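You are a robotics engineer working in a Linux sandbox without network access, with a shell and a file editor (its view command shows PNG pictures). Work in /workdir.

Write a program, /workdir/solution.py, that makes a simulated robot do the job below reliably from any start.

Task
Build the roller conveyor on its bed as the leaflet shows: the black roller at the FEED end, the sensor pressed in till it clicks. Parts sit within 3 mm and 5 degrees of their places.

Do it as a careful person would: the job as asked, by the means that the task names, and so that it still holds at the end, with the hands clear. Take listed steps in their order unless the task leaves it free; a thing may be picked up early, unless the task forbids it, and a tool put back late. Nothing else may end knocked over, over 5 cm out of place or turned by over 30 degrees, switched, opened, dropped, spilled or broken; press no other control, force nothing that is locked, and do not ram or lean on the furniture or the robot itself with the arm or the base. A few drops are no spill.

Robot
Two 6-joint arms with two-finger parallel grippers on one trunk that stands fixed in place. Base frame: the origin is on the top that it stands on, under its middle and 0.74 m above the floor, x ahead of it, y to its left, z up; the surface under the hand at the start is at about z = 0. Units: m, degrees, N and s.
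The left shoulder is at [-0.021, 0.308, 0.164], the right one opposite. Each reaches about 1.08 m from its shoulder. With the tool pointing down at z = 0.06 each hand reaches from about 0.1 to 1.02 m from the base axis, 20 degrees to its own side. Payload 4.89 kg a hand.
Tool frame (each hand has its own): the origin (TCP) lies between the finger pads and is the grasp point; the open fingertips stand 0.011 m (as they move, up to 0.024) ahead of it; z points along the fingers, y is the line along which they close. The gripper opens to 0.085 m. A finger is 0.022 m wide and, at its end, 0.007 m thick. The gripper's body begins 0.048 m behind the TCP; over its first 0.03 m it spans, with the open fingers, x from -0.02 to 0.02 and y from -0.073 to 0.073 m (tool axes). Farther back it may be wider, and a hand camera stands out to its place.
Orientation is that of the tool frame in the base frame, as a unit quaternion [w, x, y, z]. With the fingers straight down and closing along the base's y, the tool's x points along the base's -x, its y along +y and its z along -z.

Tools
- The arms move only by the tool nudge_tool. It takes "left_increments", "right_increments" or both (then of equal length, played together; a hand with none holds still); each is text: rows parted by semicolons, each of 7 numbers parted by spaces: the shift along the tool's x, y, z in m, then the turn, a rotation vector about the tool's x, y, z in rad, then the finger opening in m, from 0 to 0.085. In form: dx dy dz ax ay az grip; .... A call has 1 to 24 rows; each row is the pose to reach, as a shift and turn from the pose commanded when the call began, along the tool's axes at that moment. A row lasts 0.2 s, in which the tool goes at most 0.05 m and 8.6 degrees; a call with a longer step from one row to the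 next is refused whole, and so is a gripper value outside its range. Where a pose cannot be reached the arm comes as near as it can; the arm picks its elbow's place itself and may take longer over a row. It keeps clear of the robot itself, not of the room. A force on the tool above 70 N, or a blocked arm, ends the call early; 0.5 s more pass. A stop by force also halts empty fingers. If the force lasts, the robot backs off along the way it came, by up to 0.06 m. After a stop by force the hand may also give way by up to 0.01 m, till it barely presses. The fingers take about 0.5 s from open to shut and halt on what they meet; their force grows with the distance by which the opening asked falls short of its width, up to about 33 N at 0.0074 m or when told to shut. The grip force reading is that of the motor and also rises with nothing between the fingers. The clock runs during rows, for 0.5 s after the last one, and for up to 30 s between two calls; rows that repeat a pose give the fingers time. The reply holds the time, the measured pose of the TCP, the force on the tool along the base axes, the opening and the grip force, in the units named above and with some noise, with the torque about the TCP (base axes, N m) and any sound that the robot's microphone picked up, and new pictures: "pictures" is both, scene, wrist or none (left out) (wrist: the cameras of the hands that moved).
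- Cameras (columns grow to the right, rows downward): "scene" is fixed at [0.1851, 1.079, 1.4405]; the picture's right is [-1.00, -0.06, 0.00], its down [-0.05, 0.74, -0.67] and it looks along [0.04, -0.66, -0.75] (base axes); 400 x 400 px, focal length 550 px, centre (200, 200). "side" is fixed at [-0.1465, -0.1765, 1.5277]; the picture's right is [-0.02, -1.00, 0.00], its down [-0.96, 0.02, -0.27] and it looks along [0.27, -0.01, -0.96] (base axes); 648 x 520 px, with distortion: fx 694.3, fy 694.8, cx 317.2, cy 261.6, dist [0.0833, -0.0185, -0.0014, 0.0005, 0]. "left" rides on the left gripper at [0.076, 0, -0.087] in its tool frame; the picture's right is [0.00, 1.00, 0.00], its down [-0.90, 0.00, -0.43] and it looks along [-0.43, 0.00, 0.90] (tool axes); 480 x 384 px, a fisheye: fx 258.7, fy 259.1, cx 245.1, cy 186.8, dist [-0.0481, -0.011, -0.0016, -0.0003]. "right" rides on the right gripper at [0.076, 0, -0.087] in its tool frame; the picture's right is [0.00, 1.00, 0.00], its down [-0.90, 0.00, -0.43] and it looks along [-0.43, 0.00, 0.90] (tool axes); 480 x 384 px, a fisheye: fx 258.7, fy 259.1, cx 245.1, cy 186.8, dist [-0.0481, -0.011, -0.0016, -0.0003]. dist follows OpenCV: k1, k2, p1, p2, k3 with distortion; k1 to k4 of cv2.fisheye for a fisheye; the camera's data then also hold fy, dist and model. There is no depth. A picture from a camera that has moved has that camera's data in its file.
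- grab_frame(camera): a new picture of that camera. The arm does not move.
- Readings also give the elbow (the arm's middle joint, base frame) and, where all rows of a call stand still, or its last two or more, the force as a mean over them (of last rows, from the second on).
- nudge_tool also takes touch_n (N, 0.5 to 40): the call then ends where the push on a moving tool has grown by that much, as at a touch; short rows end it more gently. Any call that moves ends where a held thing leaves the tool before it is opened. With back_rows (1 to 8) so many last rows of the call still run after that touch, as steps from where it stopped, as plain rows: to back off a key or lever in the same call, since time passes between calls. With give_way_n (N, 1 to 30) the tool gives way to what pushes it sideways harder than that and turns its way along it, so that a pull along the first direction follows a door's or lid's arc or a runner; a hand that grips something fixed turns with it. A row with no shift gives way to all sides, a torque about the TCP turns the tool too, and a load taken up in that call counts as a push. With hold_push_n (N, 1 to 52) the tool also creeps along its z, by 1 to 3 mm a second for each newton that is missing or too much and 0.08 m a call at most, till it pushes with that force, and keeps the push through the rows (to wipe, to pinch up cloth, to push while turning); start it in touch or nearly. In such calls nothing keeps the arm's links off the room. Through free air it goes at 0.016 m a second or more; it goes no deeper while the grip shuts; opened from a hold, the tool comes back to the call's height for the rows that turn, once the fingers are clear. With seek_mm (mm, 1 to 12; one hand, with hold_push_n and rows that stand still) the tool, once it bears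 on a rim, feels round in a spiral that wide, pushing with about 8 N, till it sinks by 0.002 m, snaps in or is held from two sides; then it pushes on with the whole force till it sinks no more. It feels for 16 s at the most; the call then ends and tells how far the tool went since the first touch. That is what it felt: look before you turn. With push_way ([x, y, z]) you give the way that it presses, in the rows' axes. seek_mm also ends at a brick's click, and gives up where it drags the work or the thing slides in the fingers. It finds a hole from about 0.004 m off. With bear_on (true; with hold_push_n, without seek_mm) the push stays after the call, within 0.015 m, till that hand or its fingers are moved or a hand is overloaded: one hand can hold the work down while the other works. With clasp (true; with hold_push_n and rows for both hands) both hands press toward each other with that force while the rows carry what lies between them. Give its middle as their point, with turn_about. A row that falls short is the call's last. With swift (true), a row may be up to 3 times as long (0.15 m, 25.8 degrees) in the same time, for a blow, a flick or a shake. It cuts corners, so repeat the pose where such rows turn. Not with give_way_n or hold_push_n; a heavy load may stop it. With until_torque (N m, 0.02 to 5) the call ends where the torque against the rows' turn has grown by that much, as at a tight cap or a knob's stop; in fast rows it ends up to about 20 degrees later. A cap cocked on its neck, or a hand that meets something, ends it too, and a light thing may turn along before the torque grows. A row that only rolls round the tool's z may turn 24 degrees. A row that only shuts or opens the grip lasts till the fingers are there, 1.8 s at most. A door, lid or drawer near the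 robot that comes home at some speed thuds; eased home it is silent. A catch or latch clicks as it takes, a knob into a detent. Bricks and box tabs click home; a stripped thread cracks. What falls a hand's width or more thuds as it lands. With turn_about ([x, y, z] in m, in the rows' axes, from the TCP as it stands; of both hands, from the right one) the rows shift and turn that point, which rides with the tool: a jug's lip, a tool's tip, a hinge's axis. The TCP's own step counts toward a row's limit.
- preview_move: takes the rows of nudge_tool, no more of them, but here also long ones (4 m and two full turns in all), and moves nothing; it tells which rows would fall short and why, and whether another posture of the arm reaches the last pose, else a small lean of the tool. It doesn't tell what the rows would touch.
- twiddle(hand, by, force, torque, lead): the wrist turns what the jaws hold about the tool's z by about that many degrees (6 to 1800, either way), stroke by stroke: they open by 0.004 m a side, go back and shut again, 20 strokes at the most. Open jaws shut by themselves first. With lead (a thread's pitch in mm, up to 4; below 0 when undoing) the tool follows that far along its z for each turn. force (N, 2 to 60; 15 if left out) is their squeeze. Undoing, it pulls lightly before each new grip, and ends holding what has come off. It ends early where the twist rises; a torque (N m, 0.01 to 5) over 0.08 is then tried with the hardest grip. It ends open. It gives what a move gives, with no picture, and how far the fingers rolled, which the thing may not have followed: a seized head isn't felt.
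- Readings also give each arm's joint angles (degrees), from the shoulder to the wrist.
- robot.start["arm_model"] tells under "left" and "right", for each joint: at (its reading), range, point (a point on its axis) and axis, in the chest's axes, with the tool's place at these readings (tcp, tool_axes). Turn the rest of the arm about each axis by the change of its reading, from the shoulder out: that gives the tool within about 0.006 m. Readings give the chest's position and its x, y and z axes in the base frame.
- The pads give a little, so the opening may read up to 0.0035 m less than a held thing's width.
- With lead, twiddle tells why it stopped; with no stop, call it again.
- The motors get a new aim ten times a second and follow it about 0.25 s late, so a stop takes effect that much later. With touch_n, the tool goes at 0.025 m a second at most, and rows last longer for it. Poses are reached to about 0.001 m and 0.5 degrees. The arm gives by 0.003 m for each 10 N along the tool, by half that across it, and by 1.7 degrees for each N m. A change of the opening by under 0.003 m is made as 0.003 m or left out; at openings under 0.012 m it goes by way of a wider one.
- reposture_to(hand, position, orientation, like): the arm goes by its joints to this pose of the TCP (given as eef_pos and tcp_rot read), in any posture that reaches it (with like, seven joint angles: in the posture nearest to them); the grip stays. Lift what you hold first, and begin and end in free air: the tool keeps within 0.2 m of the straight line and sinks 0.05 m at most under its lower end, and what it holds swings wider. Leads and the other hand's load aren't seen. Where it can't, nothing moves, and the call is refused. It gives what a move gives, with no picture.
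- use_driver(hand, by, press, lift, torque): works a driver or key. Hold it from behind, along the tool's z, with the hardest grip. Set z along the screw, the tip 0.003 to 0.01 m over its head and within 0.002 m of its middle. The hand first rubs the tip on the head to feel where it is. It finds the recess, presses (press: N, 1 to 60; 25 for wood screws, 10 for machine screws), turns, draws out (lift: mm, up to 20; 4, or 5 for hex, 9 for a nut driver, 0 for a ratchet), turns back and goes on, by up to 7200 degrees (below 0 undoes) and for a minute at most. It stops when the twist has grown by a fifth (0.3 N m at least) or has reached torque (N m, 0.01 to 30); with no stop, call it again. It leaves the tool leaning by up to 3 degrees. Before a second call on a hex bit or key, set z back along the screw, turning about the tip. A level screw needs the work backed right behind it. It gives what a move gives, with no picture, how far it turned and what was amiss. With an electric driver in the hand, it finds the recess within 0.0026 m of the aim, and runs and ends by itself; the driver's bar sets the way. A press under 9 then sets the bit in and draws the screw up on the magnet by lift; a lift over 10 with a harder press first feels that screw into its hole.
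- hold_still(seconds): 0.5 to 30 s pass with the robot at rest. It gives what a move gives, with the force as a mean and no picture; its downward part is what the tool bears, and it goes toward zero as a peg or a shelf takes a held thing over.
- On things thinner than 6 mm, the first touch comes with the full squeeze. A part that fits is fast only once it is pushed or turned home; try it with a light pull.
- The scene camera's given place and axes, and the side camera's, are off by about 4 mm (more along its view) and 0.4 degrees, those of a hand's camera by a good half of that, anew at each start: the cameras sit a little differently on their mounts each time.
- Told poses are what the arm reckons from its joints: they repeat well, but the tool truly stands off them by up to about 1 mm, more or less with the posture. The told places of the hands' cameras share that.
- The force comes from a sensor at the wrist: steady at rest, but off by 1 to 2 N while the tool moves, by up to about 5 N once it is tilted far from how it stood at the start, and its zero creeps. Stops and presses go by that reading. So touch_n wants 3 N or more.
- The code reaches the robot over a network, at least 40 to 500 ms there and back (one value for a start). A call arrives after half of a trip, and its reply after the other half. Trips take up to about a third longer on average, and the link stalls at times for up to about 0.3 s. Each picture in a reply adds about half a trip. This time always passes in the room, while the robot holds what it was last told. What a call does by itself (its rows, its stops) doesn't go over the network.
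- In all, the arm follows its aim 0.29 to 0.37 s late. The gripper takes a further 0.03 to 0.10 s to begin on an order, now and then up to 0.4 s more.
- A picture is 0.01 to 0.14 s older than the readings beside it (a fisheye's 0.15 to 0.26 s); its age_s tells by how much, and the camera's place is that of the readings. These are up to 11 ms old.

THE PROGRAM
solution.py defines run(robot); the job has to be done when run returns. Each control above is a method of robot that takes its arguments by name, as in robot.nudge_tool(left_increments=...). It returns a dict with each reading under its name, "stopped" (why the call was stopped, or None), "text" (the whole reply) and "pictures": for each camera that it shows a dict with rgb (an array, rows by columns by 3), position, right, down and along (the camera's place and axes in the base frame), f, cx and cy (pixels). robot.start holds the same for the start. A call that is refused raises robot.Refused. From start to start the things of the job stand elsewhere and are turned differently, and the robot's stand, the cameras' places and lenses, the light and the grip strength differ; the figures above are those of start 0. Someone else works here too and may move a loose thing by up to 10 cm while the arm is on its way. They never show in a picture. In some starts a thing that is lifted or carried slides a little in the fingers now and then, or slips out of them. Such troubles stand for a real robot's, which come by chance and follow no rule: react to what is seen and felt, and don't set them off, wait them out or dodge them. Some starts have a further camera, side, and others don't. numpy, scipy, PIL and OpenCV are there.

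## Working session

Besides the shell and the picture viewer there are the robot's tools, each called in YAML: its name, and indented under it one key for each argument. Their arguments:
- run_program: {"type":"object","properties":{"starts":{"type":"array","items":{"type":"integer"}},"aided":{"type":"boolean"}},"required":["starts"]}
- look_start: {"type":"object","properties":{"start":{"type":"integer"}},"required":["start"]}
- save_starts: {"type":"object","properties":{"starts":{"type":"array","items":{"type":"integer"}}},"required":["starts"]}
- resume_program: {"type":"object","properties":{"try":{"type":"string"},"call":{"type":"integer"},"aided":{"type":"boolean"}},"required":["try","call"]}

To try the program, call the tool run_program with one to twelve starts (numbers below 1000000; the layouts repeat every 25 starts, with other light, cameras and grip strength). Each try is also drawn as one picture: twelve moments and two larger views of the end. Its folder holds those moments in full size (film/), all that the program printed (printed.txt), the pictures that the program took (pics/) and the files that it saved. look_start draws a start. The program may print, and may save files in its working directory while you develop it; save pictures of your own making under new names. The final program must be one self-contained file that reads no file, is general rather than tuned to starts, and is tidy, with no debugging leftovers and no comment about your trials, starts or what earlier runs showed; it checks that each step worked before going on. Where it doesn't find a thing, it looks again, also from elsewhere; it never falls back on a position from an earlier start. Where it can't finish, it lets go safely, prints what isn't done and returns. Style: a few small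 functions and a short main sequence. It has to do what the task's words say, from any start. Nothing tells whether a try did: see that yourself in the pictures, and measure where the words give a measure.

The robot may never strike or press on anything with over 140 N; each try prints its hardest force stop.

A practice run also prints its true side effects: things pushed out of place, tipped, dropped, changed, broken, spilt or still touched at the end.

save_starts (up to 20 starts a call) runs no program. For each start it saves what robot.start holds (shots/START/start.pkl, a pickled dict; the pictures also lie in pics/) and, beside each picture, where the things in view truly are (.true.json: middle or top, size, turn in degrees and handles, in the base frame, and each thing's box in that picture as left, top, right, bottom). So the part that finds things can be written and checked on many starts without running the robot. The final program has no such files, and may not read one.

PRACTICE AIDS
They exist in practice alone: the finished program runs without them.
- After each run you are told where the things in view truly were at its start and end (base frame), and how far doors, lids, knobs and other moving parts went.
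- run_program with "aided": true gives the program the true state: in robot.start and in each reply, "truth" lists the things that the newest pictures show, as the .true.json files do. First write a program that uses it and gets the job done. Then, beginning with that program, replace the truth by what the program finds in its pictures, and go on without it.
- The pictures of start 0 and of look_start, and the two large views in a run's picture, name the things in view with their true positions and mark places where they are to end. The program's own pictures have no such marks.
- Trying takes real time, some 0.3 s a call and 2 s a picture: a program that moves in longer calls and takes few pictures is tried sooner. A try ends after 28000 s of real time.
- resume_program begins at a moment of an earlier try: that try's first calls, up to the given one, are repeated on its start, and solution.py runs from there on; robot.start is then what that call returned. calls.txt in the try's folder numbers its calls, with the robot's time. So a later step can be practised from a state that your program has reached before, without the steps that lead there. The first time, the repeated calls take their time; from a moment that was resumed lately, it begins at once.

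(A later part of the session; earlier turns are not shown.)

```bash
cd /workdir; cat src/c_arm.py src/d_motion.py
```

```text
from a_geometry import *


# ---------------------------------------------------------------- the arms

UPPER_ARM, FOREARM, SIDE_STEP, WRIST, HAND = 0.425, 0.392, 0.134, 0.1, 0.242
WIDE_OPEN = 0.085
MAST = (rod((-0.005, 0, 0.1), (-0.18, 0, 0.78), 0.03) + rod((0, 0, 0), (0, 0, 0.06), 0.05)
        + blocks((-90, 85, -35, 35, 45, 90), (-260, -50, -110, 110, 780, 960)))
# A posture is: heading, shoulder, elbow, the tool's pitch and side tilt, and its roll.
POSTURE_RANGE = np.radians([[-160, -90, 14, -100, -72, -166], [160, 105, 158, 100, 72, 166]])
LINK_RADII = np.array([0.06, 0.06, 0.05, 0.06, 0.038, 0.04, 0.04, 0.04])
LINK_BEADS = (3, 4, 14, 6, 14, 5, 5, 6)


def fingertip(opening):
    """How far the fingertips stand ahead of the TCP."""
    swing = 0.0376 - (WIDE_OPEN - opening) / 2
    return np.sqrt(0.05715 ** 2 - swing ** 2) - 0.0325


def finger_solids(opening):
    face, tip = opening / 2 / MM, fingertip(opening) / MM
    return blocks(*[span for s in (-1, 1) for span in (
        (-11, 11, s * face, s * (face + 7), tip - 38, tip),
        (-8, 8, s * (face + 7), s * (face + 13.5), tip - 38, tip - 6))])


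def under_fingertips(opening):
    """Where something must lie that stops the open fingers on their way in."""
    face, tip = opening / 2 / MM, fingertip(opening) / MM
    return blocks(*[(-11, 11, s * (face + 5.5), s * (face + 14), tip, tip + 10) for s in (-1, 1)])


def hand_solids(opening):
    """The gripper behind its fingers: linkage, palm, the camera and the box opposite it."""
    face, tip = opening / 2 / MM, fingertip(opening) / MM
    spans = [span for s in (-1, 1) for span in (
        (-19.5, 19.5, s * face, s * (face + 16), -48, tip - 38),
        (-15, 15, s * (face + 16), s * (face + 38), -48, tip - 42),
        (-15, 15, s * 42, s * max(66, face + 34), -92, -34))]
    return blocks(*spans, (-20, 20, -42, 42, -98, -48), (-56, -31, -17, 17, -120, -81),
                  (37, 98, -15, 15, -126, -98), (62, 98, -15, 15, -98, -81))


@functools.cache
def hand_points(opening):
    """Points on the gripper, and the room that each needs."""
    fingers = finger_solids(opening).skin(0.0075)[0]
    body = hand_solids(opening).skin(0.022)[0]
    return np.r_[fingers, body], np.r_[np.zeros(len(fingers)), np.full(len(body), 0.004)]


class Linkage:
    """Kinematics and outline of one arm, kept to its elbow-up, wrist-out postures."""

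    def __init__(self, shoulder):
        self.shoulder = np.array(shoulder)
        self.mirror = np.sign(shoulder[1])
        self.foot = rod(self.shoulder * [1, 1, 0], self.shoulder * [1, 1, 0.2], 0.076)

    def forward(self, postures):
        """Tool poses, and the two ends of each link's capsule."""
        heading, lift, bend, pitch, tilt, roll = np.atleast_2d(postures).T[..., None]
        out = np.cos(heading) * [1, 0, 0] + np.sin(heading) * [0, 1, 0]
        side = self.mirror * np.cross(out, UP)
        upper = np.sin(lift) * out + np.cos(lift) * UP
        fore = np.sin(lift + bend) * out + np.cos(lift + bend) * UP
        ahead = np.cos(pitch) * out - np.sin(pitch) * UP
        z = np.cos(tilt) * self.mirror * np.cross(ahead, side) + np.sin(tilt) * side
        x = -np.cos(roll) * ahead + np.sin(roll) * np.cross(z, ahead)
        root = self.shoulder + 0 * out
        elbow = root + UPPER_ARM * upper
        wrist = elbow + FOREARM * fore
        knuckle = wrist + SIDE_STEP * side
        hub = knuckle + WRIST * ahead
        tools = np.tile(np.eye(4), (len(z), 1, 1))
        tools[:, :3] = np.stack([x, np.cross(z, x), z, hub + HAND * z], -1)
        links = np.array([
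            (root - 0.1 * UP, root + 0.02 * UP),
            (root + 0.038 * side, root + 0.158 * side),
            (root + 0.138 * side, root + 0.138 * side + 0.4 * upper),
            (elbow - 0.012 * side, elbow + 0.147 * side),
            (elbow + 0.007 * side, wrist + 0.007 * side),
            (wrist - 0.013 * side, knuckle - 0.007 * side),
            (knuckle - 0.01 * ahead, hub + 0.01 * ahead),
            (hub - 0.02 * z, hub + 0.12 * z)])
        return tools, links

    def tool(self, posture):
        return self.forward(posture)[0][0]

    def solve(self, tool, strict=True):
        """The posture that puts the tool at a pose; if strict, None where it is out of range."""
        x, z = tool[:3, 0], tool[:3, 2]
        hub = tool[:3, 3] - HAND * z - self.shoulder
        radius = np.hypot(*hub[:2])
        if strict and radius < SIDE_STEP + 0.015:
            return None
        heading = np.arctan2(hub[1], hub[0]) + self.mirror * np.arcsin(min(SIDE_STEP / radius, 1))
        out = np.array([np.cos(heading), np.sin(heading), 0])
        pitch = np.arctan2(-z @ out, -z[2])
        ahead = np.cos(pitch) * out - np.sin(pitch) * UP
        wrist = hub - WRIST * ahead
        reach, height = wrist @ out, wrist[2]
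        cosine = (reach ** 2 + height ** 2 - UPPER_ARM ** 2 - FOREARM ** 2) / (2 * UPPER_ARM * FOREARM)
        bend = np.arccos(np.clip(cosine, -1, 1))
        lift = np.arctan2(reach, height) - np.arctan2(FOREARM * np.sin(bend),
                                                      UPPER_ARM + FOREARM * np.cos(bend))
        tilt = np.arcsin(np.clip(self.mirror * z @ np.cross(out, UP), -1, 1))
        roll = np.arctan2(x @ np.cross(z, ahead), -x @ ahead)
        posture = np.array([heading, lift, bend, pitch, tilt, roll])
        within = np.all((POSTURE_RANGE[0] < posture) & (posture < POSTURE_RANGE[1]))
        return posture if within or not strict else None

    def solids(self, posture, opening):
        tools, links = self.forward(posture)
        return (joined(rod(*ends[:, 0], radius) for ends, radius in zip(links, LINK_RADII))
                + self.foot + (hand_solids(opening) + finger_solids(opening)).at(tools[0]))

    def self_gap(self, links, beads, hand, room):
        """For each posture, the gap from the wrist and hand to the rest of the arm, and to where its shoulder flips."""
        first = sum(LINK_BEADS[:5])
        points = np.concatenate([beads[:, first:], hand], axis=1)
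        room = np.r_[np.repeat(LINK_RADII, LINK_BEADS)[first:], room]
        out = self.mirror * np.cross(UP, unit(links[1, 1] - links[1, 0]))
        reach = np.sum((links[-1, 0] - self.shoulder) * out, axis=1)
        gap = np.minimum((self.foot.distance(points) - room).min(1), reach - 0.05)
        for index in (0, 1, 2, 4):
            skip = sum(LINK_BEADS[5:7]) if index == 4 else 0
            start, end = links[index][:, :, None]
            way, rest = end - start, points[:, skip:] - start
            share = np.clip(np.sum(rest * way, -1) / np.sum(way * way, -1), 0, 1)
            distance = np.linalg.norm(rest - share[..., None] * way, axis=-1)
            gap = np.minimum(gap, (distance - room[skip:]).min(1) - LINK_RADII[index])
        return gap


def link_beads(links):
    """Sphere centres strung along the links, for each posture."""
    return np.concatenate([np.linspace(*ends, count, axis=1) for ends, count in zip(links, LINK_BEADS)], axis=1)
from c_arm import *


LINK_FLOOR = 0.04   # the links stay this high, clear of the parts' holders
ARM_MARGIN = 0.016  # the robot keeps its arms this much farther apart than it keeps an arm from itself


class Slipped(Setback):
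    """The part left the fingers."""


def between(start, goal, count):
    """Poses along the straight way from one pose to another, without the first."""
    step = offset(start, goal)
    return [start @ twist(step * k / count) for k in range(1, count + 1)]


def densify(waypoints):
    """Postures along straight joint moves through the waypoints."""
    legs = [np.linspace(a, b, int(np.abs((b - a) * [1.6, 1.6, 1.2, 0.8, 0.8, 0.4]).max() / 0.035) + 2)[1:]
            for a, b in itertools.pairwise(waypoints)]
    return np.concatenate([waypoints[:1], *legs])


def rows_along(tools, stride=0.04):
    """Poses along a path, spaced for the robot's rows and eased at both ends."""
    errors = np.array([pose_error(a, b) for a, b in itertools.pairwise(tools)])
    clock = np.r_[0, np.cumsum(np.maximum(errors[:, 0] / stride, errors[:, 1] / 7.5) + 1e-6)]
    pace = np.ones(int(np.ceil(clock[-1])) + 2)
    pace[[0, -1]] = 0.5
    rows = []
    for time in np.cumsum(pace) / pace.sum() * clock[-1]:
        k = min(np.searchsorted(clock, time), len(clock) - 1) - 1
        share = (time - clock[k]) / (clock[k + 1] - clock[k])
        rows.append(tools[k] @ twist(offset(tools[k], tools[k + 1]) * share))
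    return rows


class Arm(Linkage):
    """One arm: its readings, its moves and its camera."""

    def __init__(self, robot, side):
        super().__init__(np.add(robot.start["arm_model"][side]["point"][0], robot.start["chest position"]))
        self.robot, self.side = robot, side
        self.other = None
        self.grip = WIDE_OPEN
        self.load, self.held, self.origin = None, 0.0, []
        self.unsure, self.parked = False, None
        self.sounds = []
        self.camera_error = np.eye(4)
        self.white = np.median(robot.start["pictures"][side]["rgb"][40:200, 120:360], axis=(0, 1)) * 1.2
        self.read(robot.start)
        self.mount = inverse(self.pose) @ told_pose(robot.start["pictures"][side])

    def read(self, reply):
        w, x, y, z = reply[self.side + "_tcp_rot"]
        self.pose = shift(*reply[self.side + "_eef_pos"])
        self.pose[:3, :3] = Rotation.from_quat([x, y, z, w]).as_matrix()
        self.opening = reply[self.side + "_grip_width"]
        self.force = np.array(reply[self.side + "_ft_force"])
        self.torque = np.array(reply[self.side + "_wrist_torque"])
        self.sounds += [line for line in reply["text"].split("\n") if line.startswith("heard")]

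    @property
    def posture(self):
        return self.solve(self.pose, strict=False)

    @property
    def lost_load(self):
        return self.load is not None and self.opening < self.held - 0.004

    def body(self, posture=None):
        posture = self.posture if posture is None else posture
        return self.solids(posture, self.opening)

    def rows(self, poses):
        """The poses as the robot's rows; past half a turn the rotation vectors run on without a jump."""
        steps = np.array([offset(self.pose, pose) for pose in poses])
        for last, step in itertools.pairwise(steps[:, 3:]):
            step[:] = min(step, step - 2 * np.pi * unit(step), key=lambda vector: np.linalg.norm(vector - last))
        return {self.side + "_increments": ";".join(" ".join(f"{v:.5f}" for v in (*step, self.grip)) for step in steps)}

    def nudge(self, poses, **guards):
        """One call of the robot; tells why it stopped early, or None."""
        reply = self.robot.nudge_tool(**self.rows(poses), **guards)
        self.read(reply)
        self.other.read(reply)
        if reply["stopped"] and "as was asked" not in reply["stopped"]:  # dev
            log("    STOP", self.side, reply["stopped"][:200], self.pose[:3, 3], self.opening)  # dev
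        for line in reply["text"].split("\n"):  # dev
            if "heard" in line or "leant" in line or "struck" in line or "out of reach" in line:  # dev
                log("    NOTE", line)  # dev
        for arm in self, self.other:
            if arm.lost_load:
                raise Slipped(f"the {arm.load.kind.name} slipped out of the fingers")
        return reply["stopped"]

    def follow(self, poses, **guards):
        """Runs through the poses and settles; tells why it stopped early, or None."""
        poses = [*poses, poses[-1], poses[-1]]
        size = int(np.ceil(len(poses) / np.ceil(len(poses) / 24)))
        for first in range(0, len(poses), size):
            batch = poses[first:first + size]
            stopped = self.nudge(batch, **guards)
            if stopped:
                return stopped
            if pose_error(self.pose, batch[-1])[0] > 0.012:
                return "fell short"
            if first + size < len(poses):
                self.pose = batch[-1]
        return None

    def glide(self, goal, stride=0.025, **guards):
        """A straight move."""
        return self.follow(rows_along([self.pose, goal], stride), **guards)

    def press(self, force, **guards):
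        """Bears straight down with a force."""
        return self.nudge([self.pose] * 8, hold_push_n=force, push_way=(-self.pose[2, :3]).tolist(), **guards)

        self.grip = float(np.clip(opening, 0, WIDE_OPEN))
        self.follow([self.pose] * 2)

    def objection(self, poses):
        """Asks the robot whether it would follow a path from where it stands; tells why not, or None."""
        picks = np.unique(np.linspace(0, len(poses) - 1, 24).round().astype(int))
        try:
            text = self.robot.preview_move(**self.rows([poses[k] for k in picks]))["text"]
        except self.robot.Refused as refusal:
            return str(refusal)
        if "fall short" in text:  # dev
            log("    preview:", text[:160])  # dev
        return text if "fall short" in text else None

    def gaps(self, postures, obstacles, opening, load=None, other=None):
        """For each posture, the gaps to the robot itself, with the other arm's body if given, and to the obstacles."""
        tools, links = self.forward(postures)
        points, room = hand_points(round(opening, 3))
        if load is not None:
            extra, extra_room = load.skin(0.02)
            points, room = np.r_[points, extra], np.r_[room, extra_room]
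        hand = points @ tools[:, :3, :3].transpose(0, 2, 1) + tools[:, None, :3, 3]
        beads, first = link_beads(links), LINK_BEADS[0]
        radii = np.repeat(LINK_RADII, LINK_BEADS)[first:]
        robot = MAST + (other or Solids()).grown(ARM_MARGIN)
        own, free = self.self_gap(links, beads, hand, room), (beads[:, first:, 2] - radii).min(1) - LINK_FLOOR
        for points, room in (beads[:, first:], radii), (hand, room):
            own, free = np.minimum(own, robot.gap(points, room)), np.minimum(free, obstacles.gap(points, room))
        return own, free

    def raised(self, tool, height, way):
        """The posture with the tool drawn along a way until it is at that height, or None."""
        rise = max(height - tool[2, 3], 0) / max(way[2], 0.5)
        return self.solve(shift(*way * rise) @ tool)

    def detours(self, start, end, heights):
        """Lists of postures to pass on the way from one to another, the lowest and plainest first."""
        tools = self.forward([start, end])[0]
        if pose_error(*tools)[0] < 0.09:
            yield []
        ends = [[self.raised(tool, height, way) for height in heights for way in (UP, -tool[:3, 2])] for tool in tools]
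        ends = [[posture for posture in above if posture is not None] for above in ends]
        pairs = sorted(itertools.product(*map(enumerate, ends)), key=lambda pair: pair[0][0] + pair[1][0])
        yield from ([first, last] for (_, first), (_, last) in pairs)
        yield []
        random = np.random.default_rng(0)
        for scale in (0.15, 0.4, 0.8) * 70:
            via = np.clip((start + end) / 2 + random.normal(size=6) * [1, 0.7, 1, 1, 0.7, 2] * scale, *POSTURE_RANGE)
            first, last = ([above[random.integers(len(above))]] if above and random.random() < 0.8 else []
                           for above in ends)
            yield [*first, via, *last]

    def paths(self, start, end, obstacles, opening, load, other):
        """Tool poses along clear ways between two postures; the margin asked for shrinks toward the ends."""
        if start is None or end is None:
            return
        own, free = self.gaps([start, end], obstacles, opening, load, other)
        if own[1] < 0.003 or free[1] < 0.004:
            log("    route: goal blocked", own[1], free[1])  # dev
            return
        heights = np.array([0.18, 0.28])
        if load is not None:
            hanging = max(-(load.shell(0.1) @ tool[2, :3]).min() for tool in self.forward([start, end])[0])
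            heights = np.array([0.075, 0.11, 0.15, 0.25]) + max(hanging, 0.025)
        for vias in self.detours(start, end, heights):
            path = densify([start, *vias, end])
            tools = self.forward(path)[0]
            from_ends = [np.linalg.norm(tools[:, :2, 3] - tools[k, :2, 3], axis=1) * 0.25 - 0.004 for k in (0, -1)]
            needs = [np.minimum(np.minimum(gap[0] + from_ends[0], gap[1] + from_ends[1]), 0.022) for gap in (own, free)]
            if all(np.all(gap >= need[::stride]) for stride in (5, 1) for gap, need in
                   zip(self.gaps(path[::stride], obstacles, opening, load, other), needs)):
                yield list(tools)
        log("    route: none", own, free, np.degrees(start).round(), np.degrees(end).round())  # dev

    def route(self, goal, obstacles, then=()):
        """A clear way to a goal that the robot would follow, and on to the poses in then; or None."""
        paths = self.paths(self.posture, self.solve(goal), obstacles, self.opening,
                           self.load and self.load.solids, self.other.body())
        for tools in itertools.islice(paths, 5):
            objection = self.objection([*rows_along(tools, 0.1), *then])
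            if objection is None:
                return tools
            if "no clear posture" in objection:
                break
        return None

    def travel(self, goal, obstacles, then=()):
        """Goes to a pose round the obstacles; tells whether there was a way."""
        tools = self.route(goal, obstacles, then)
        if tools is None:
            return False
        stopped = self.follow(rows_along([self.pose, *tools[1:]], 0.028 if self.load else 0.04))
        if stopped:
            raise Setback(f"the {self.side} arm stopped on its way: {stopped}")
        return True

    def aimed(self, eye, target, heading=0.0):
        """The tool pose that puts the camera at eye, facing a target, the fingers toward a heading."""
        along = unit(np.subtract(target, eye))
        right = unit(np.cross(turn("z", heading)[:3, 0], along))
        camera = shift(*eye)
        camera[:3, :3] = np.c_[right, np.cross(along, right), along]
        return camera @ inverse(self.mount)


def told_pose(picture):
    pose = shift(*picture["position"])
    pose[:3, :3] = Rotation.from_matrix(np.c_[picture["right"], picture["down"], picture["along"]]).as_matrix()
    return pose
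```

```bash
cd /workdir; cat src/f_cell.py src/g_plan.py
```

```text
from e_vision import *


# ---------------------------------------------------------------- the workplace

KIT = {FRAME: 2, RAIL: 2, END_STOP: 1, ARCH: 1, BLACK_ROLLER: 1, SILVER_ROLLER: 5, SENSOR: 1}
ON_BARE_TABLE = RAIL, SENSOR
TABLE = blocks((-1000, 1500, -1500, 1500, -100, 0))
WALLS = blocks((410, 900, -1500, 1500, 0, 2000), (-1000, 900, -1200, -730, 0, 2000))
UNSEEN_ROOM = blocks((-500, 900, -1000, 1200, -50, 50), (560, 700, -600, 400, 0, 220),
                     (680, 900, -1000, 1200, 0, 1500), (-500, 900, -900, -640, 0, 1500))
TENT = blocks((-210, 210, 0, 300, -40, 0)).at(SHEET) + blocks((-210, 210, 120, 195, 0, 230))
HOME = 0.3
PARKS = {HOME: 0, 0.7: 0.2, 1.2: 0.3, 2.0: 0.6, -0.5: 1.5}  # headings for an idle arm, and their costs
STATIONS = (0.45, 0.38), (0.52, 0.33), (0.42, 0.42)


class Cell:
    """The two arms, their pictures, and where everything was last seen."""

    def __init__(self, robot):
        self.robot = robot
        self.arms = left, right = Arm(robot, "left"), Arm(robot, "right")
        left.other, right.other = right, left
        self.views, self.loose, self.placed = [], [], []
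        self.bed = self.leaflet = None
        self.bare_spots = []
        self.fallen = set()  # the kinds of which a part may lie askew
        self.random = np.random.default_rng(0)
        self.start_afresh()

    def start_afresh(self):
        """Forgets the transfers tried, the places where a part proved not to be, and what the fingers ran into."""
        self.tried, self.refuted, self.bumps = [], Solids(), Solids()

    def parts(self, *but):
        """The bed and all parts that are known."""
        return [thing for thing in [self.bed, *self.loose, *self.placed] if thing not in but]

    def tent(self):
        return TENT.at(self.leaflet.pose)

    def things(self, *but):
        """The solids of everything on the table."""
        return self.tent() + joined(part.solids for part in self.parts(*but))

    def obstacles(self, *but, floor=0.0):
        if self.leaflet is None:
            return UNSEEN_ROOM
        room = TABLE.grown(floor) + WALLS.at(shift(*self.bed.pose[:2, 3])) + self.bumps
        return room + self.tent().grown(0.003) + joined(part.solids for part in self.parts(*but))

    def go(self, arm, goal, then=()):
        """Travels to a pose, well above the parts' low wooden holders; tells whether there was a way."""
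        held = arm.other.load.solids.at(arm.other.pose) if arm.other.load else Solids()
        return arm.travel(goal, self.obstacles(floor=HOLDER_HEIGHT) + held, then)

    def snap(self, arm):
        picture = self.robot.grab_frame(camera=arm.side)["pictures"][arm.side]
        return View(picture, arm, (arm.body() + arm.other.body() + MAST).grown(0.001))

    def heard(self, *words):
        return any(word in sound for word in words for arm in self.arms for sound in arm.sounds)

    def settle(self, part):
        """Counts a part as placed; once all of its kind are, any that still seem loose were mistaken."""
        self.placed.append(part)
        if sum(other.kind is part.kind for other in self.placed) == KIT[part.kind]:
            self.loose = [other for other in self.loose if other.kind is not part.kind]

    def note(self, parts):
        """Adds newly seen parts to the loose ones, as far as any of their kind are missing; returns those."""
        for part in parts:
            if sum(other.kind is part.kind for other in self.loose + self.placed) < KIT[part.kind]:
                self.loose.append(part)
        return [part for part in parts if part in self.loose]

    def free_spots(self, part):
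        """A few bare spots of the table for a part: roomy ones, near it and the bed."""
        spots = np.reshape(self.bare_spots, (-1, 3))
        room = self.things(part).distance(spots) - part.kind.length / 2
        costs = (np.linalg.norm(spots - part.middle, axis=1) - 10 * np.minimum(room, 0.08)
                 + 2 * np.linalg.norm(spots - self.bed.middle - [0.1, 0, 0], axis=1))
        return [spots[k] for k in np.argsort(costs) if room[k] > 0.03][:5]

    def parks(self, arm):
        """The headings at which there is room to park an arm, each with its body there."""
        postures = [park_posture(arm, heading) for heading in PARKS]
        free = arm.gaps(postures, self.obstacles(), WIDE_OPEN)[1]
        return {heading: arm.body(posture) for heading, posture, gap in zip(PARKS, postures, free) if gap > 0.01}

    def park(self, arm, heading=HOME):
        """Takes an arm up and out of the way; tells whether there was a way."""
        goal, arm.parked = arm.tool(park_posture(arm, heading)), heading
        return pose_error(arm.pose, goal)[0] < 0.01 or self.go(arm, goal)

    def survey(self, height, ahead):
        """Takes pictures of the whole table, from two stations for each arm."""
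        inner, outer = sorted(self.arms, key=lambda arm: abs(arm.pose[1, 3]))
        for arm, y in (outer, 0.48), (inner, 0.16), (inner, 0.48), (outer, 0.16):
            for reach in 0.21, -0.09:
                if self.go(arm, arm.aimed((ahead, y * arm.mirror, height), (ahead + reach, y * arm.mirror, 0))):
                    self.views.append(self.snap(arm))

    def calibrate(self, arm):
        """Measures how the camera really sits on its mount, and its white, from several rolls over the bed."""
        self.park(arm.other)
        posture = arm.solve(shift(*self.bed.pose[:2, 3], 0.19) @ turn("y", 180), strict=False)
        for roll in -2.3, -0.8, 0.8, 2.3:
            if self.go(arm, arm.tool([*posture[:5], roll])):
                self.views.append(self.snap(arm))
        views = [view for view in self.views if view.arm is arm]
        bed = shift(*self.bed.pose[:2, 3]) @ turn("z", heading_of(self.bed.pose))
        state, support, _ = fit_edges(
            BED, views, lambda state, view: inverse(view.tool @ arm.mount @ twist(state[6:])) @ bed @ twist(state[:6]),
            [0.01, 0.01, 1e-6, 1e-6, 1e-6, 0.05, 0.003, 0.003, 0.004, 0.005, 0.005, 0.005],
            reaches=(8, 6, 4, 3, 2, 1.5, 1.5, 1.5))
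        if support < 0.5:
            raise Setback(f"the {arm.side} camera cannot be checked on the bed")
        arm.camera_error, self.bed.pose = twist(state[6:]), bed @ twist(state[:6])
        bare = apply(self.bed.pose, np.linspace((-0.06, 0, 0.012), (0.06, 0, 0.012), 30))
        arm.white = np.median([sample(view.image, view.pixels(bare)) for view in views[-3:]], axis=(0, 1))
        for view in views:
            view.evidence.clear()

    def explore(self):
        """Finds the bed, the leaflet and the parts."""
        for arm in self.arms:
            arm.glide(shift(z=max(0.36 - arm.pose[2, 3], 0.001)) @ arm.pose)
        for station in STATIONS:
            self.survey(*station)
            beds = find(BED, 1, self.views, (0.05, 0.6, -0.6, 0.6))
            leaflets = find(LEAFLET, 1, self.views, (0.25, 0.8, -0.7, 0.7))
            if beds and leaflets:
                self.bed, self.leaflet = beds[0], leaflets[0]
                break
        else:
            raise Setback("the bed and the leaflet are not in sight")
        self.loose = find(ARCH, 1, self.views, self.table_area())
        for arm in sorted(self.arms, key=lambda arm: abs(arm.pose[1, 3])):
            self.calibrate(arm)
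        self.loose, self.leaflet = [], refit(self.leaflet, nearest_views(self.views, self.leaflet.middle, 16))
        fixtures = self.tent().grown(0.01) + self.bed.solids.grown(0.015)
        for kind, count in KIT.items():
            self.loose += find(kind, count, self.views, self.table_area(), self.loose, fixtures)
        spots = self.bed.middle * [1, 1, 0] + np.mgrid[-0.08:0.25:0.08, -0.56:0.6:0.08, 0:1].reshape(3, -1).T
        self.bare_spots = ([part.middle for part in self.loose if part.kind in ON_BARE_TABLE]
                           + [spot for spot in spots if looks_bare(self.views, spot)])

    def table_area(self, spot=(0, 0), reach=2.0):
        """The bounds (x0, x1, y0, y1) of the table, as far as it is within reach of a spot."""
        x, y = self.bed.pose[:2, 3]
        return (*np.clip([spot[0] - reach, spot[0] + reach], x - 0.36, x + 0.42),
                *np.clip([spot[1] - reach, spot[1] + reach], y - 0.72, y + 0.72))

    def aims(self, arm, point, distance):
        """The tool poses, each with its posture, from which an arm can see a point without touching anything."""
        aims = [shift(*point) @ turn("z", yaw) @ turn(axis, tilt) @ turn("y", 180) @ shift(-0.03, 0, -distance)
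                for yaw in range(0, 360, 45) for axis, tilt in
                (("y", 0), ("y", -25), ("y", 20), ("x", 30), ("x", -30), ("y", -45), ("x", 55), ("x", -55))]
        aims = [(aim, arm.solve(aim)) for aim in aims if arm.solve(aim) is not None]
        if not aims:
            return []
        if not arm.other.load:
            self.park(arm.other)
        own, free = arm.gaps([posture for _, posture in aims], self.obstacles(), arm.opening, other=arm.other.body())
        blockers = arm.other.body() + arm.foot + MAST + self.things().grown(-0.004).above(point[2] + 0.03)
        return [(aim, posture) for (aim, posture), gap in zip(aims, np.minimum(own, free))
                if gap > 0.02 and not blockers.hides((aim @ arm.mount)[:3, 3], point[None])[0]]

    def look_at(self, point, count=2, distance=0.13, along=UP, facing=None):
        """Pictures of a point by a free hand: from one of the directions facing it, or else well apart across a line."""
        def cost(arm, aim, posture):
            eye = (aim @ arm.mount)[:3, 3]
            worth = min([np.linalg.norm(np.cross(eye - view.pose[:3, 3], along)) for view in views] + [0.12])
            if facing is not None:
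                worth = 0.5 * np.max(facing @ unit(eye - point))
            return (lean(aim) / 35) ** 2 + np.abs(posture - arm.posture).max() / 4 - worth / 0.04

        views = []
        for arm in sorted(self.arms, key=lambda arm: abs(np.linalg.norm(arm.shoulder - point) - 0.42)):
            aims = self.aims(arm, point, distance) if len(views) < count and not arm.load else []
            for _ in range(min(len(aims), 5)):
                aims.sort(key=lambda entry: cost(arm, *entry))
                if len(views) < count and self.go(arm, aims.pop(0)[0]):
                    views.append(self.snap(arm))
        return views


def park_posture(arm, heading):
    return np.array([heading * arm.mirror, -0.25, 1.6, 0, 0, 0])
from f_cell import *


# ---------------------------------------------------------------- choosing a grasp

STANDOFF = 0.045
HEADROOM = 0.012
LIFT = 0.006    # more headroom after a pick
SLIDE = 0.025   # and over a seat, as a part may have slid in the fingers
STEEPEST = 62   # degrees that the fingers may lean at a pick
AS_IT_IS = [np.eye(4)]


@dataclass
class Transfer:
    """How one arm takes a part from one place to another."""
    arm: Arm
    grasp: np.ndarray    # the tool in the part's axes
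    twin: np.ndarray     # the part in its new place's axes
    start: np.ndarray    # the tool where it takes the part
    end: np.ndarray      # and where it leaves it
    width: float
    depth: float         # of the fingertips, past the point that they pinch
    opening: float       # of the fingers, on the way in
    release: float       # and on the way out
    park: float          # the heading of the other arm meanwhile

    def resembles(self, other):
        distance, angle = pose_error(self.start, other.start)
        return self.arm is other.arm and distance < 0.012 and angle < 20 and pose_error(self.end, other.end)[1] < 50


def rolled_up(part):
    """The turns about a roller's own axis at which it may be taken; for other parts, no turn."""
    if part.kind.solids is not ROLLER_SHAPE:
        return AS_IT_IS
    upright = np.degrees(np.arctan2(-part.pose[2, 1], part.pose[2, 2]))
    return [turn("x", upright + roll) for roll in (0, -15, 15, -30, 30, -45, 45)]


def strain(posture):
    """A cost for a far-turned wrist, and for an elbow that is stretched or folded."""
    return abs(posture[5]) / 8 + abs(posture[2] - 2) ** 2 / 2


def clearance(arm, tool, rise, obstacles, width):
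    """The widest safe opening at a tool pose, the postures on the ways in and out, and a cost; or None."""
    tools = [tool, tool @ shift(z=-0.015), tool @ shift(z=-STANDOFF), shift(z=rise / 2) @ tool, shift(z=rise) @ tool]
    postures = [arm.solve(pose) for pose in tools]
    if any(posture is None for posture in postures):
        return None
    for spare, need in (0.022, 0.002), (0.012, 0.002), (0.007, 0.001), (0.0045, -0.0005):
        opening = min(width + spare, WIDE_OPEN)
        own, free = arm.gaps(postures, obstacles, opening)
        if own.min() < -0.01 or free.min() < -0.012:
            return None
        if own.min() > 0.006 and free[:3].min() > need:
            return opening, postures, 0.4 * ramp(free[:3].min(), 0.003, 0)
    return None


def crowding(own):
    """A cost for coming so near the robot itself that it may refuse."""
    return 3 * ramp(own.min(), 0.028, 0.012)


def parking(arm, postures, opening, parks):
    """A cost, and the heading at which the other arm stands clearest of some postures."""
    costs = {None: np.inf}
    for park, body in parks.items():
        own = arm.gaps(postures, Solids(), opening, other=body)[0]
        costs[park] = PARKS[park] + crowding(own) if own.min() > 0.006 else np.inf
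        if crowding(own) == 0:
            break
    return min(costs.values()), min(costs, key=costs.get)


def transfers(cell, part, place, twins, arms):
    """The workable ways to carry a part to a place, about the best first."""
    options = []
    for (cost, grasp, *pinch), roll in itertools.product(part.kind.grasps, rolled_up(part)):
        start = part.pose @ roll @ grasp
        for arm in arms if lean(start) < STEEPEST else ():
            first = arm.solve(start)
            for twin in twins if first is not None else ():
                end = place @ twin @ grasp
                last = arm.solve(end) if lean(end) < 92 else None
                if last is not None:
                    effort = cost + lean(start) / 25 + lean(end) / 35 + strain(first) + strain(last)
                    options.append((effort, arm, roll @ grasp, twin @ inverse(roll), start, end, *pinch))
    around, rise, ready = cell.obstacles(part), part.kind.entry + HEADROOM, []
    at_start, parks = around + part.solids + part.footing, {arm: cell.parks(arm.other) for arm in arms}
    for cost, arm, grasp, twin, start, end, width, depth in sorted(options, key=lambda option: option[0]):
        while ready and ready[0][0] < cost:
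            yield ready.pop(0)[1]
        take = clearance(arm, start, rise, at_start, width)
        leave = take and clearance(arm, end, rise, around + part.kind.solids.at(place @ twin), width)
        risk, park = parking(arm, take[1] + leave[1], take[0], parks[arm]) if leave else (np.inf, None)
        if risk < np.inf:
            transfer = Transfer(arm, grasp, twin, start, end, width, depth, take[0], leave[0], park)
            bisect.insort(ready, (cost + take[2] + leave[2] + risk, transfer), key=lambda entry: entry[0])
    yield from (transfer for _, transfer in ready)


def passable(cell, part, transfer):
    """Whether the part, once lifted, has a clear way to above its new place."""
    arm, rise = transfer.arm, part.kind.entry + HEADROOM
    return any(arm.paths(arm.solve(shift(z=rise + LIFT) @ transfer.start),
                         arm.solve(shift(z=rise + SLIDE) @ transfer.end),
                         cell.obstacles(part, floor=HOLDER_HEIGHT), transfer.width,
                         part.kind.solids.at(inverse(transfer.grasp)),
                         arm.other.body(park_posture(arm.other, transfer.park))))


def unlike(transfers, known, count):
    """Up to so many transfers that resemble none of the known ones, to which they are added."""
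    for transfer in itertools.islice((new for new in transfers if not any(map(new.resembles, known))), count):
        known.append(transfer)
        yield transfer


def ways(cell, part, place, tried):
    """The transfers to a place that differ from those tried, and for which the way is clear."""
    options = unlike(transfers(cell, part, place, part.kind.twins, cell.arms), tried, 16)
    return (transfer for transfer in options if passable(cell, part, transfer))


def can_be_gripped(cell, part):
    around = cell.obstacles(part) + part.solids + part.footing
    holds = ((part.pose @ roll @ grasp, width) for _, grasp, width, _ in part.kind.grasps for roll in rolled_up(part))
    return any(lean(tool) < STEEPEST and clearance(arm, tool, part.kind.entry + HEADROOM, around, width)
               for tool, width in holds for arm in cell.arms)


def stands(cell, part, rests):
    """The poses in which a part could be put down on the bare table."""
    spots = cell.free_spots(part) if can_be_gripped(cell, part) else []
    for (rest, _), yaw, spot in itertools.product(rests, (180, 135, 225, 90, 270, 45, 315, 0), spots):
        turned = Thing(part.kind, turn("z", yaw) @ rest)
        yield shift(*(spot - turned.middle)[:2], -turned.lowest) @ turned.pose


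def stopovers(cell, part, seat):
    """Those of its stands from which a part can go to its seat."""
    return (stand for stand in stands(cell, part, part.kind.rests[::-1])
            if any(ways(cell, Thing(part.kind, stand), seat, [])))


def meeting(cell, kind, give, take):
    """A pose in the air, low and if possible not over the bed, at which two hands can both hold a part; or None."""
    options = []
    for yaw, roll in itertools.product(range(0, 360, 30), (-60, -40, -20, 20, 40, 60)):
        tilted = turn("z", yaw) @ turn("x", roll)
        if max(lean(tilted @ give.grasp), lean(tilted @ take.grasp)) < 75:
            for spot in itertools.product((0.2, 0.28, 0.36, 0.44), np.linspace(-0.3, 0.3, 7), (0.11, 0.17, 0.24)):
                pose = shift(*spot) @ tilted
                postures = [hold.arm.solve(pose @ hold.grasp @ shift(z=-back))
                            for hold in (give, take) for back in (0, STANDOFF)]
                if all(posture is not None for posture in postures):
                    over_bed = ramp(cell.bed.solids.distance(np.array(spot) * [1, 1, 0]), 0.12, 0)
                    options.append((sum(map(strain, postures)) / 2 + 12 * spot[2] + 2 * over_bed, pose, postures))
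    obstacles = cell.obstacles(floor=HOLDER_HEIGHT)
    for _, pose, postures in sorted(options, key=lambda option: option[0]):
        gaps = (hold.arm.gaps(mine, obstacles, hold.opening, other=other.arm.solids(theirs, other.opening))
                for hold, mine, other, theirs in ((give, postures[:2], take, postures[2]),
                                                  (take, postures[2:], give, postures[0])))
        if (obstacles + MAST).distance(apply(pose, kind.core)).min() > 0.035 and all(np.min(gap) > 0.02 for gap in gaps):
            return pose
    return None


def handovers(cell, part, seat):
    """For a long part that lies the wrong way up: one hand's grasp, the other's, and where they meet."""
    kind = part.kind
    for giver in sorted(cell.arms, key=lambda arm: abs(np.linalg.norm(arm.shoulder - part.middle) - 0.42)):
        takes = [take for twin in kind.twins
                 for take in unlike(transfers(cell, Thing(kind, seat @ twin), seat, [twin], [giver.other]), [], 12)]
        for give in unlike(transfers(cell, part, part.pose, AS_IT_IS, [giver]), cell.tried, 4):
            hand = (hand_solids(give.opening) + finger_solids(give.opening)).at(give.grasp)
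            apart = [take for take in takes
                     if hand.distance(apply(take.grasp, hand_points(take.opening)[0])).min() > ARM_MARGIN + 0.028]
            for take in sorted(apart, key=lambda take: abs(take.grasp[0, 3]) / 0.04 + lean(take.grasp) / 20)[:3]:
                pose = meeting(cell, kind, give, take)
                if pose is not None:
                    yield give, take, pose
                    break
```

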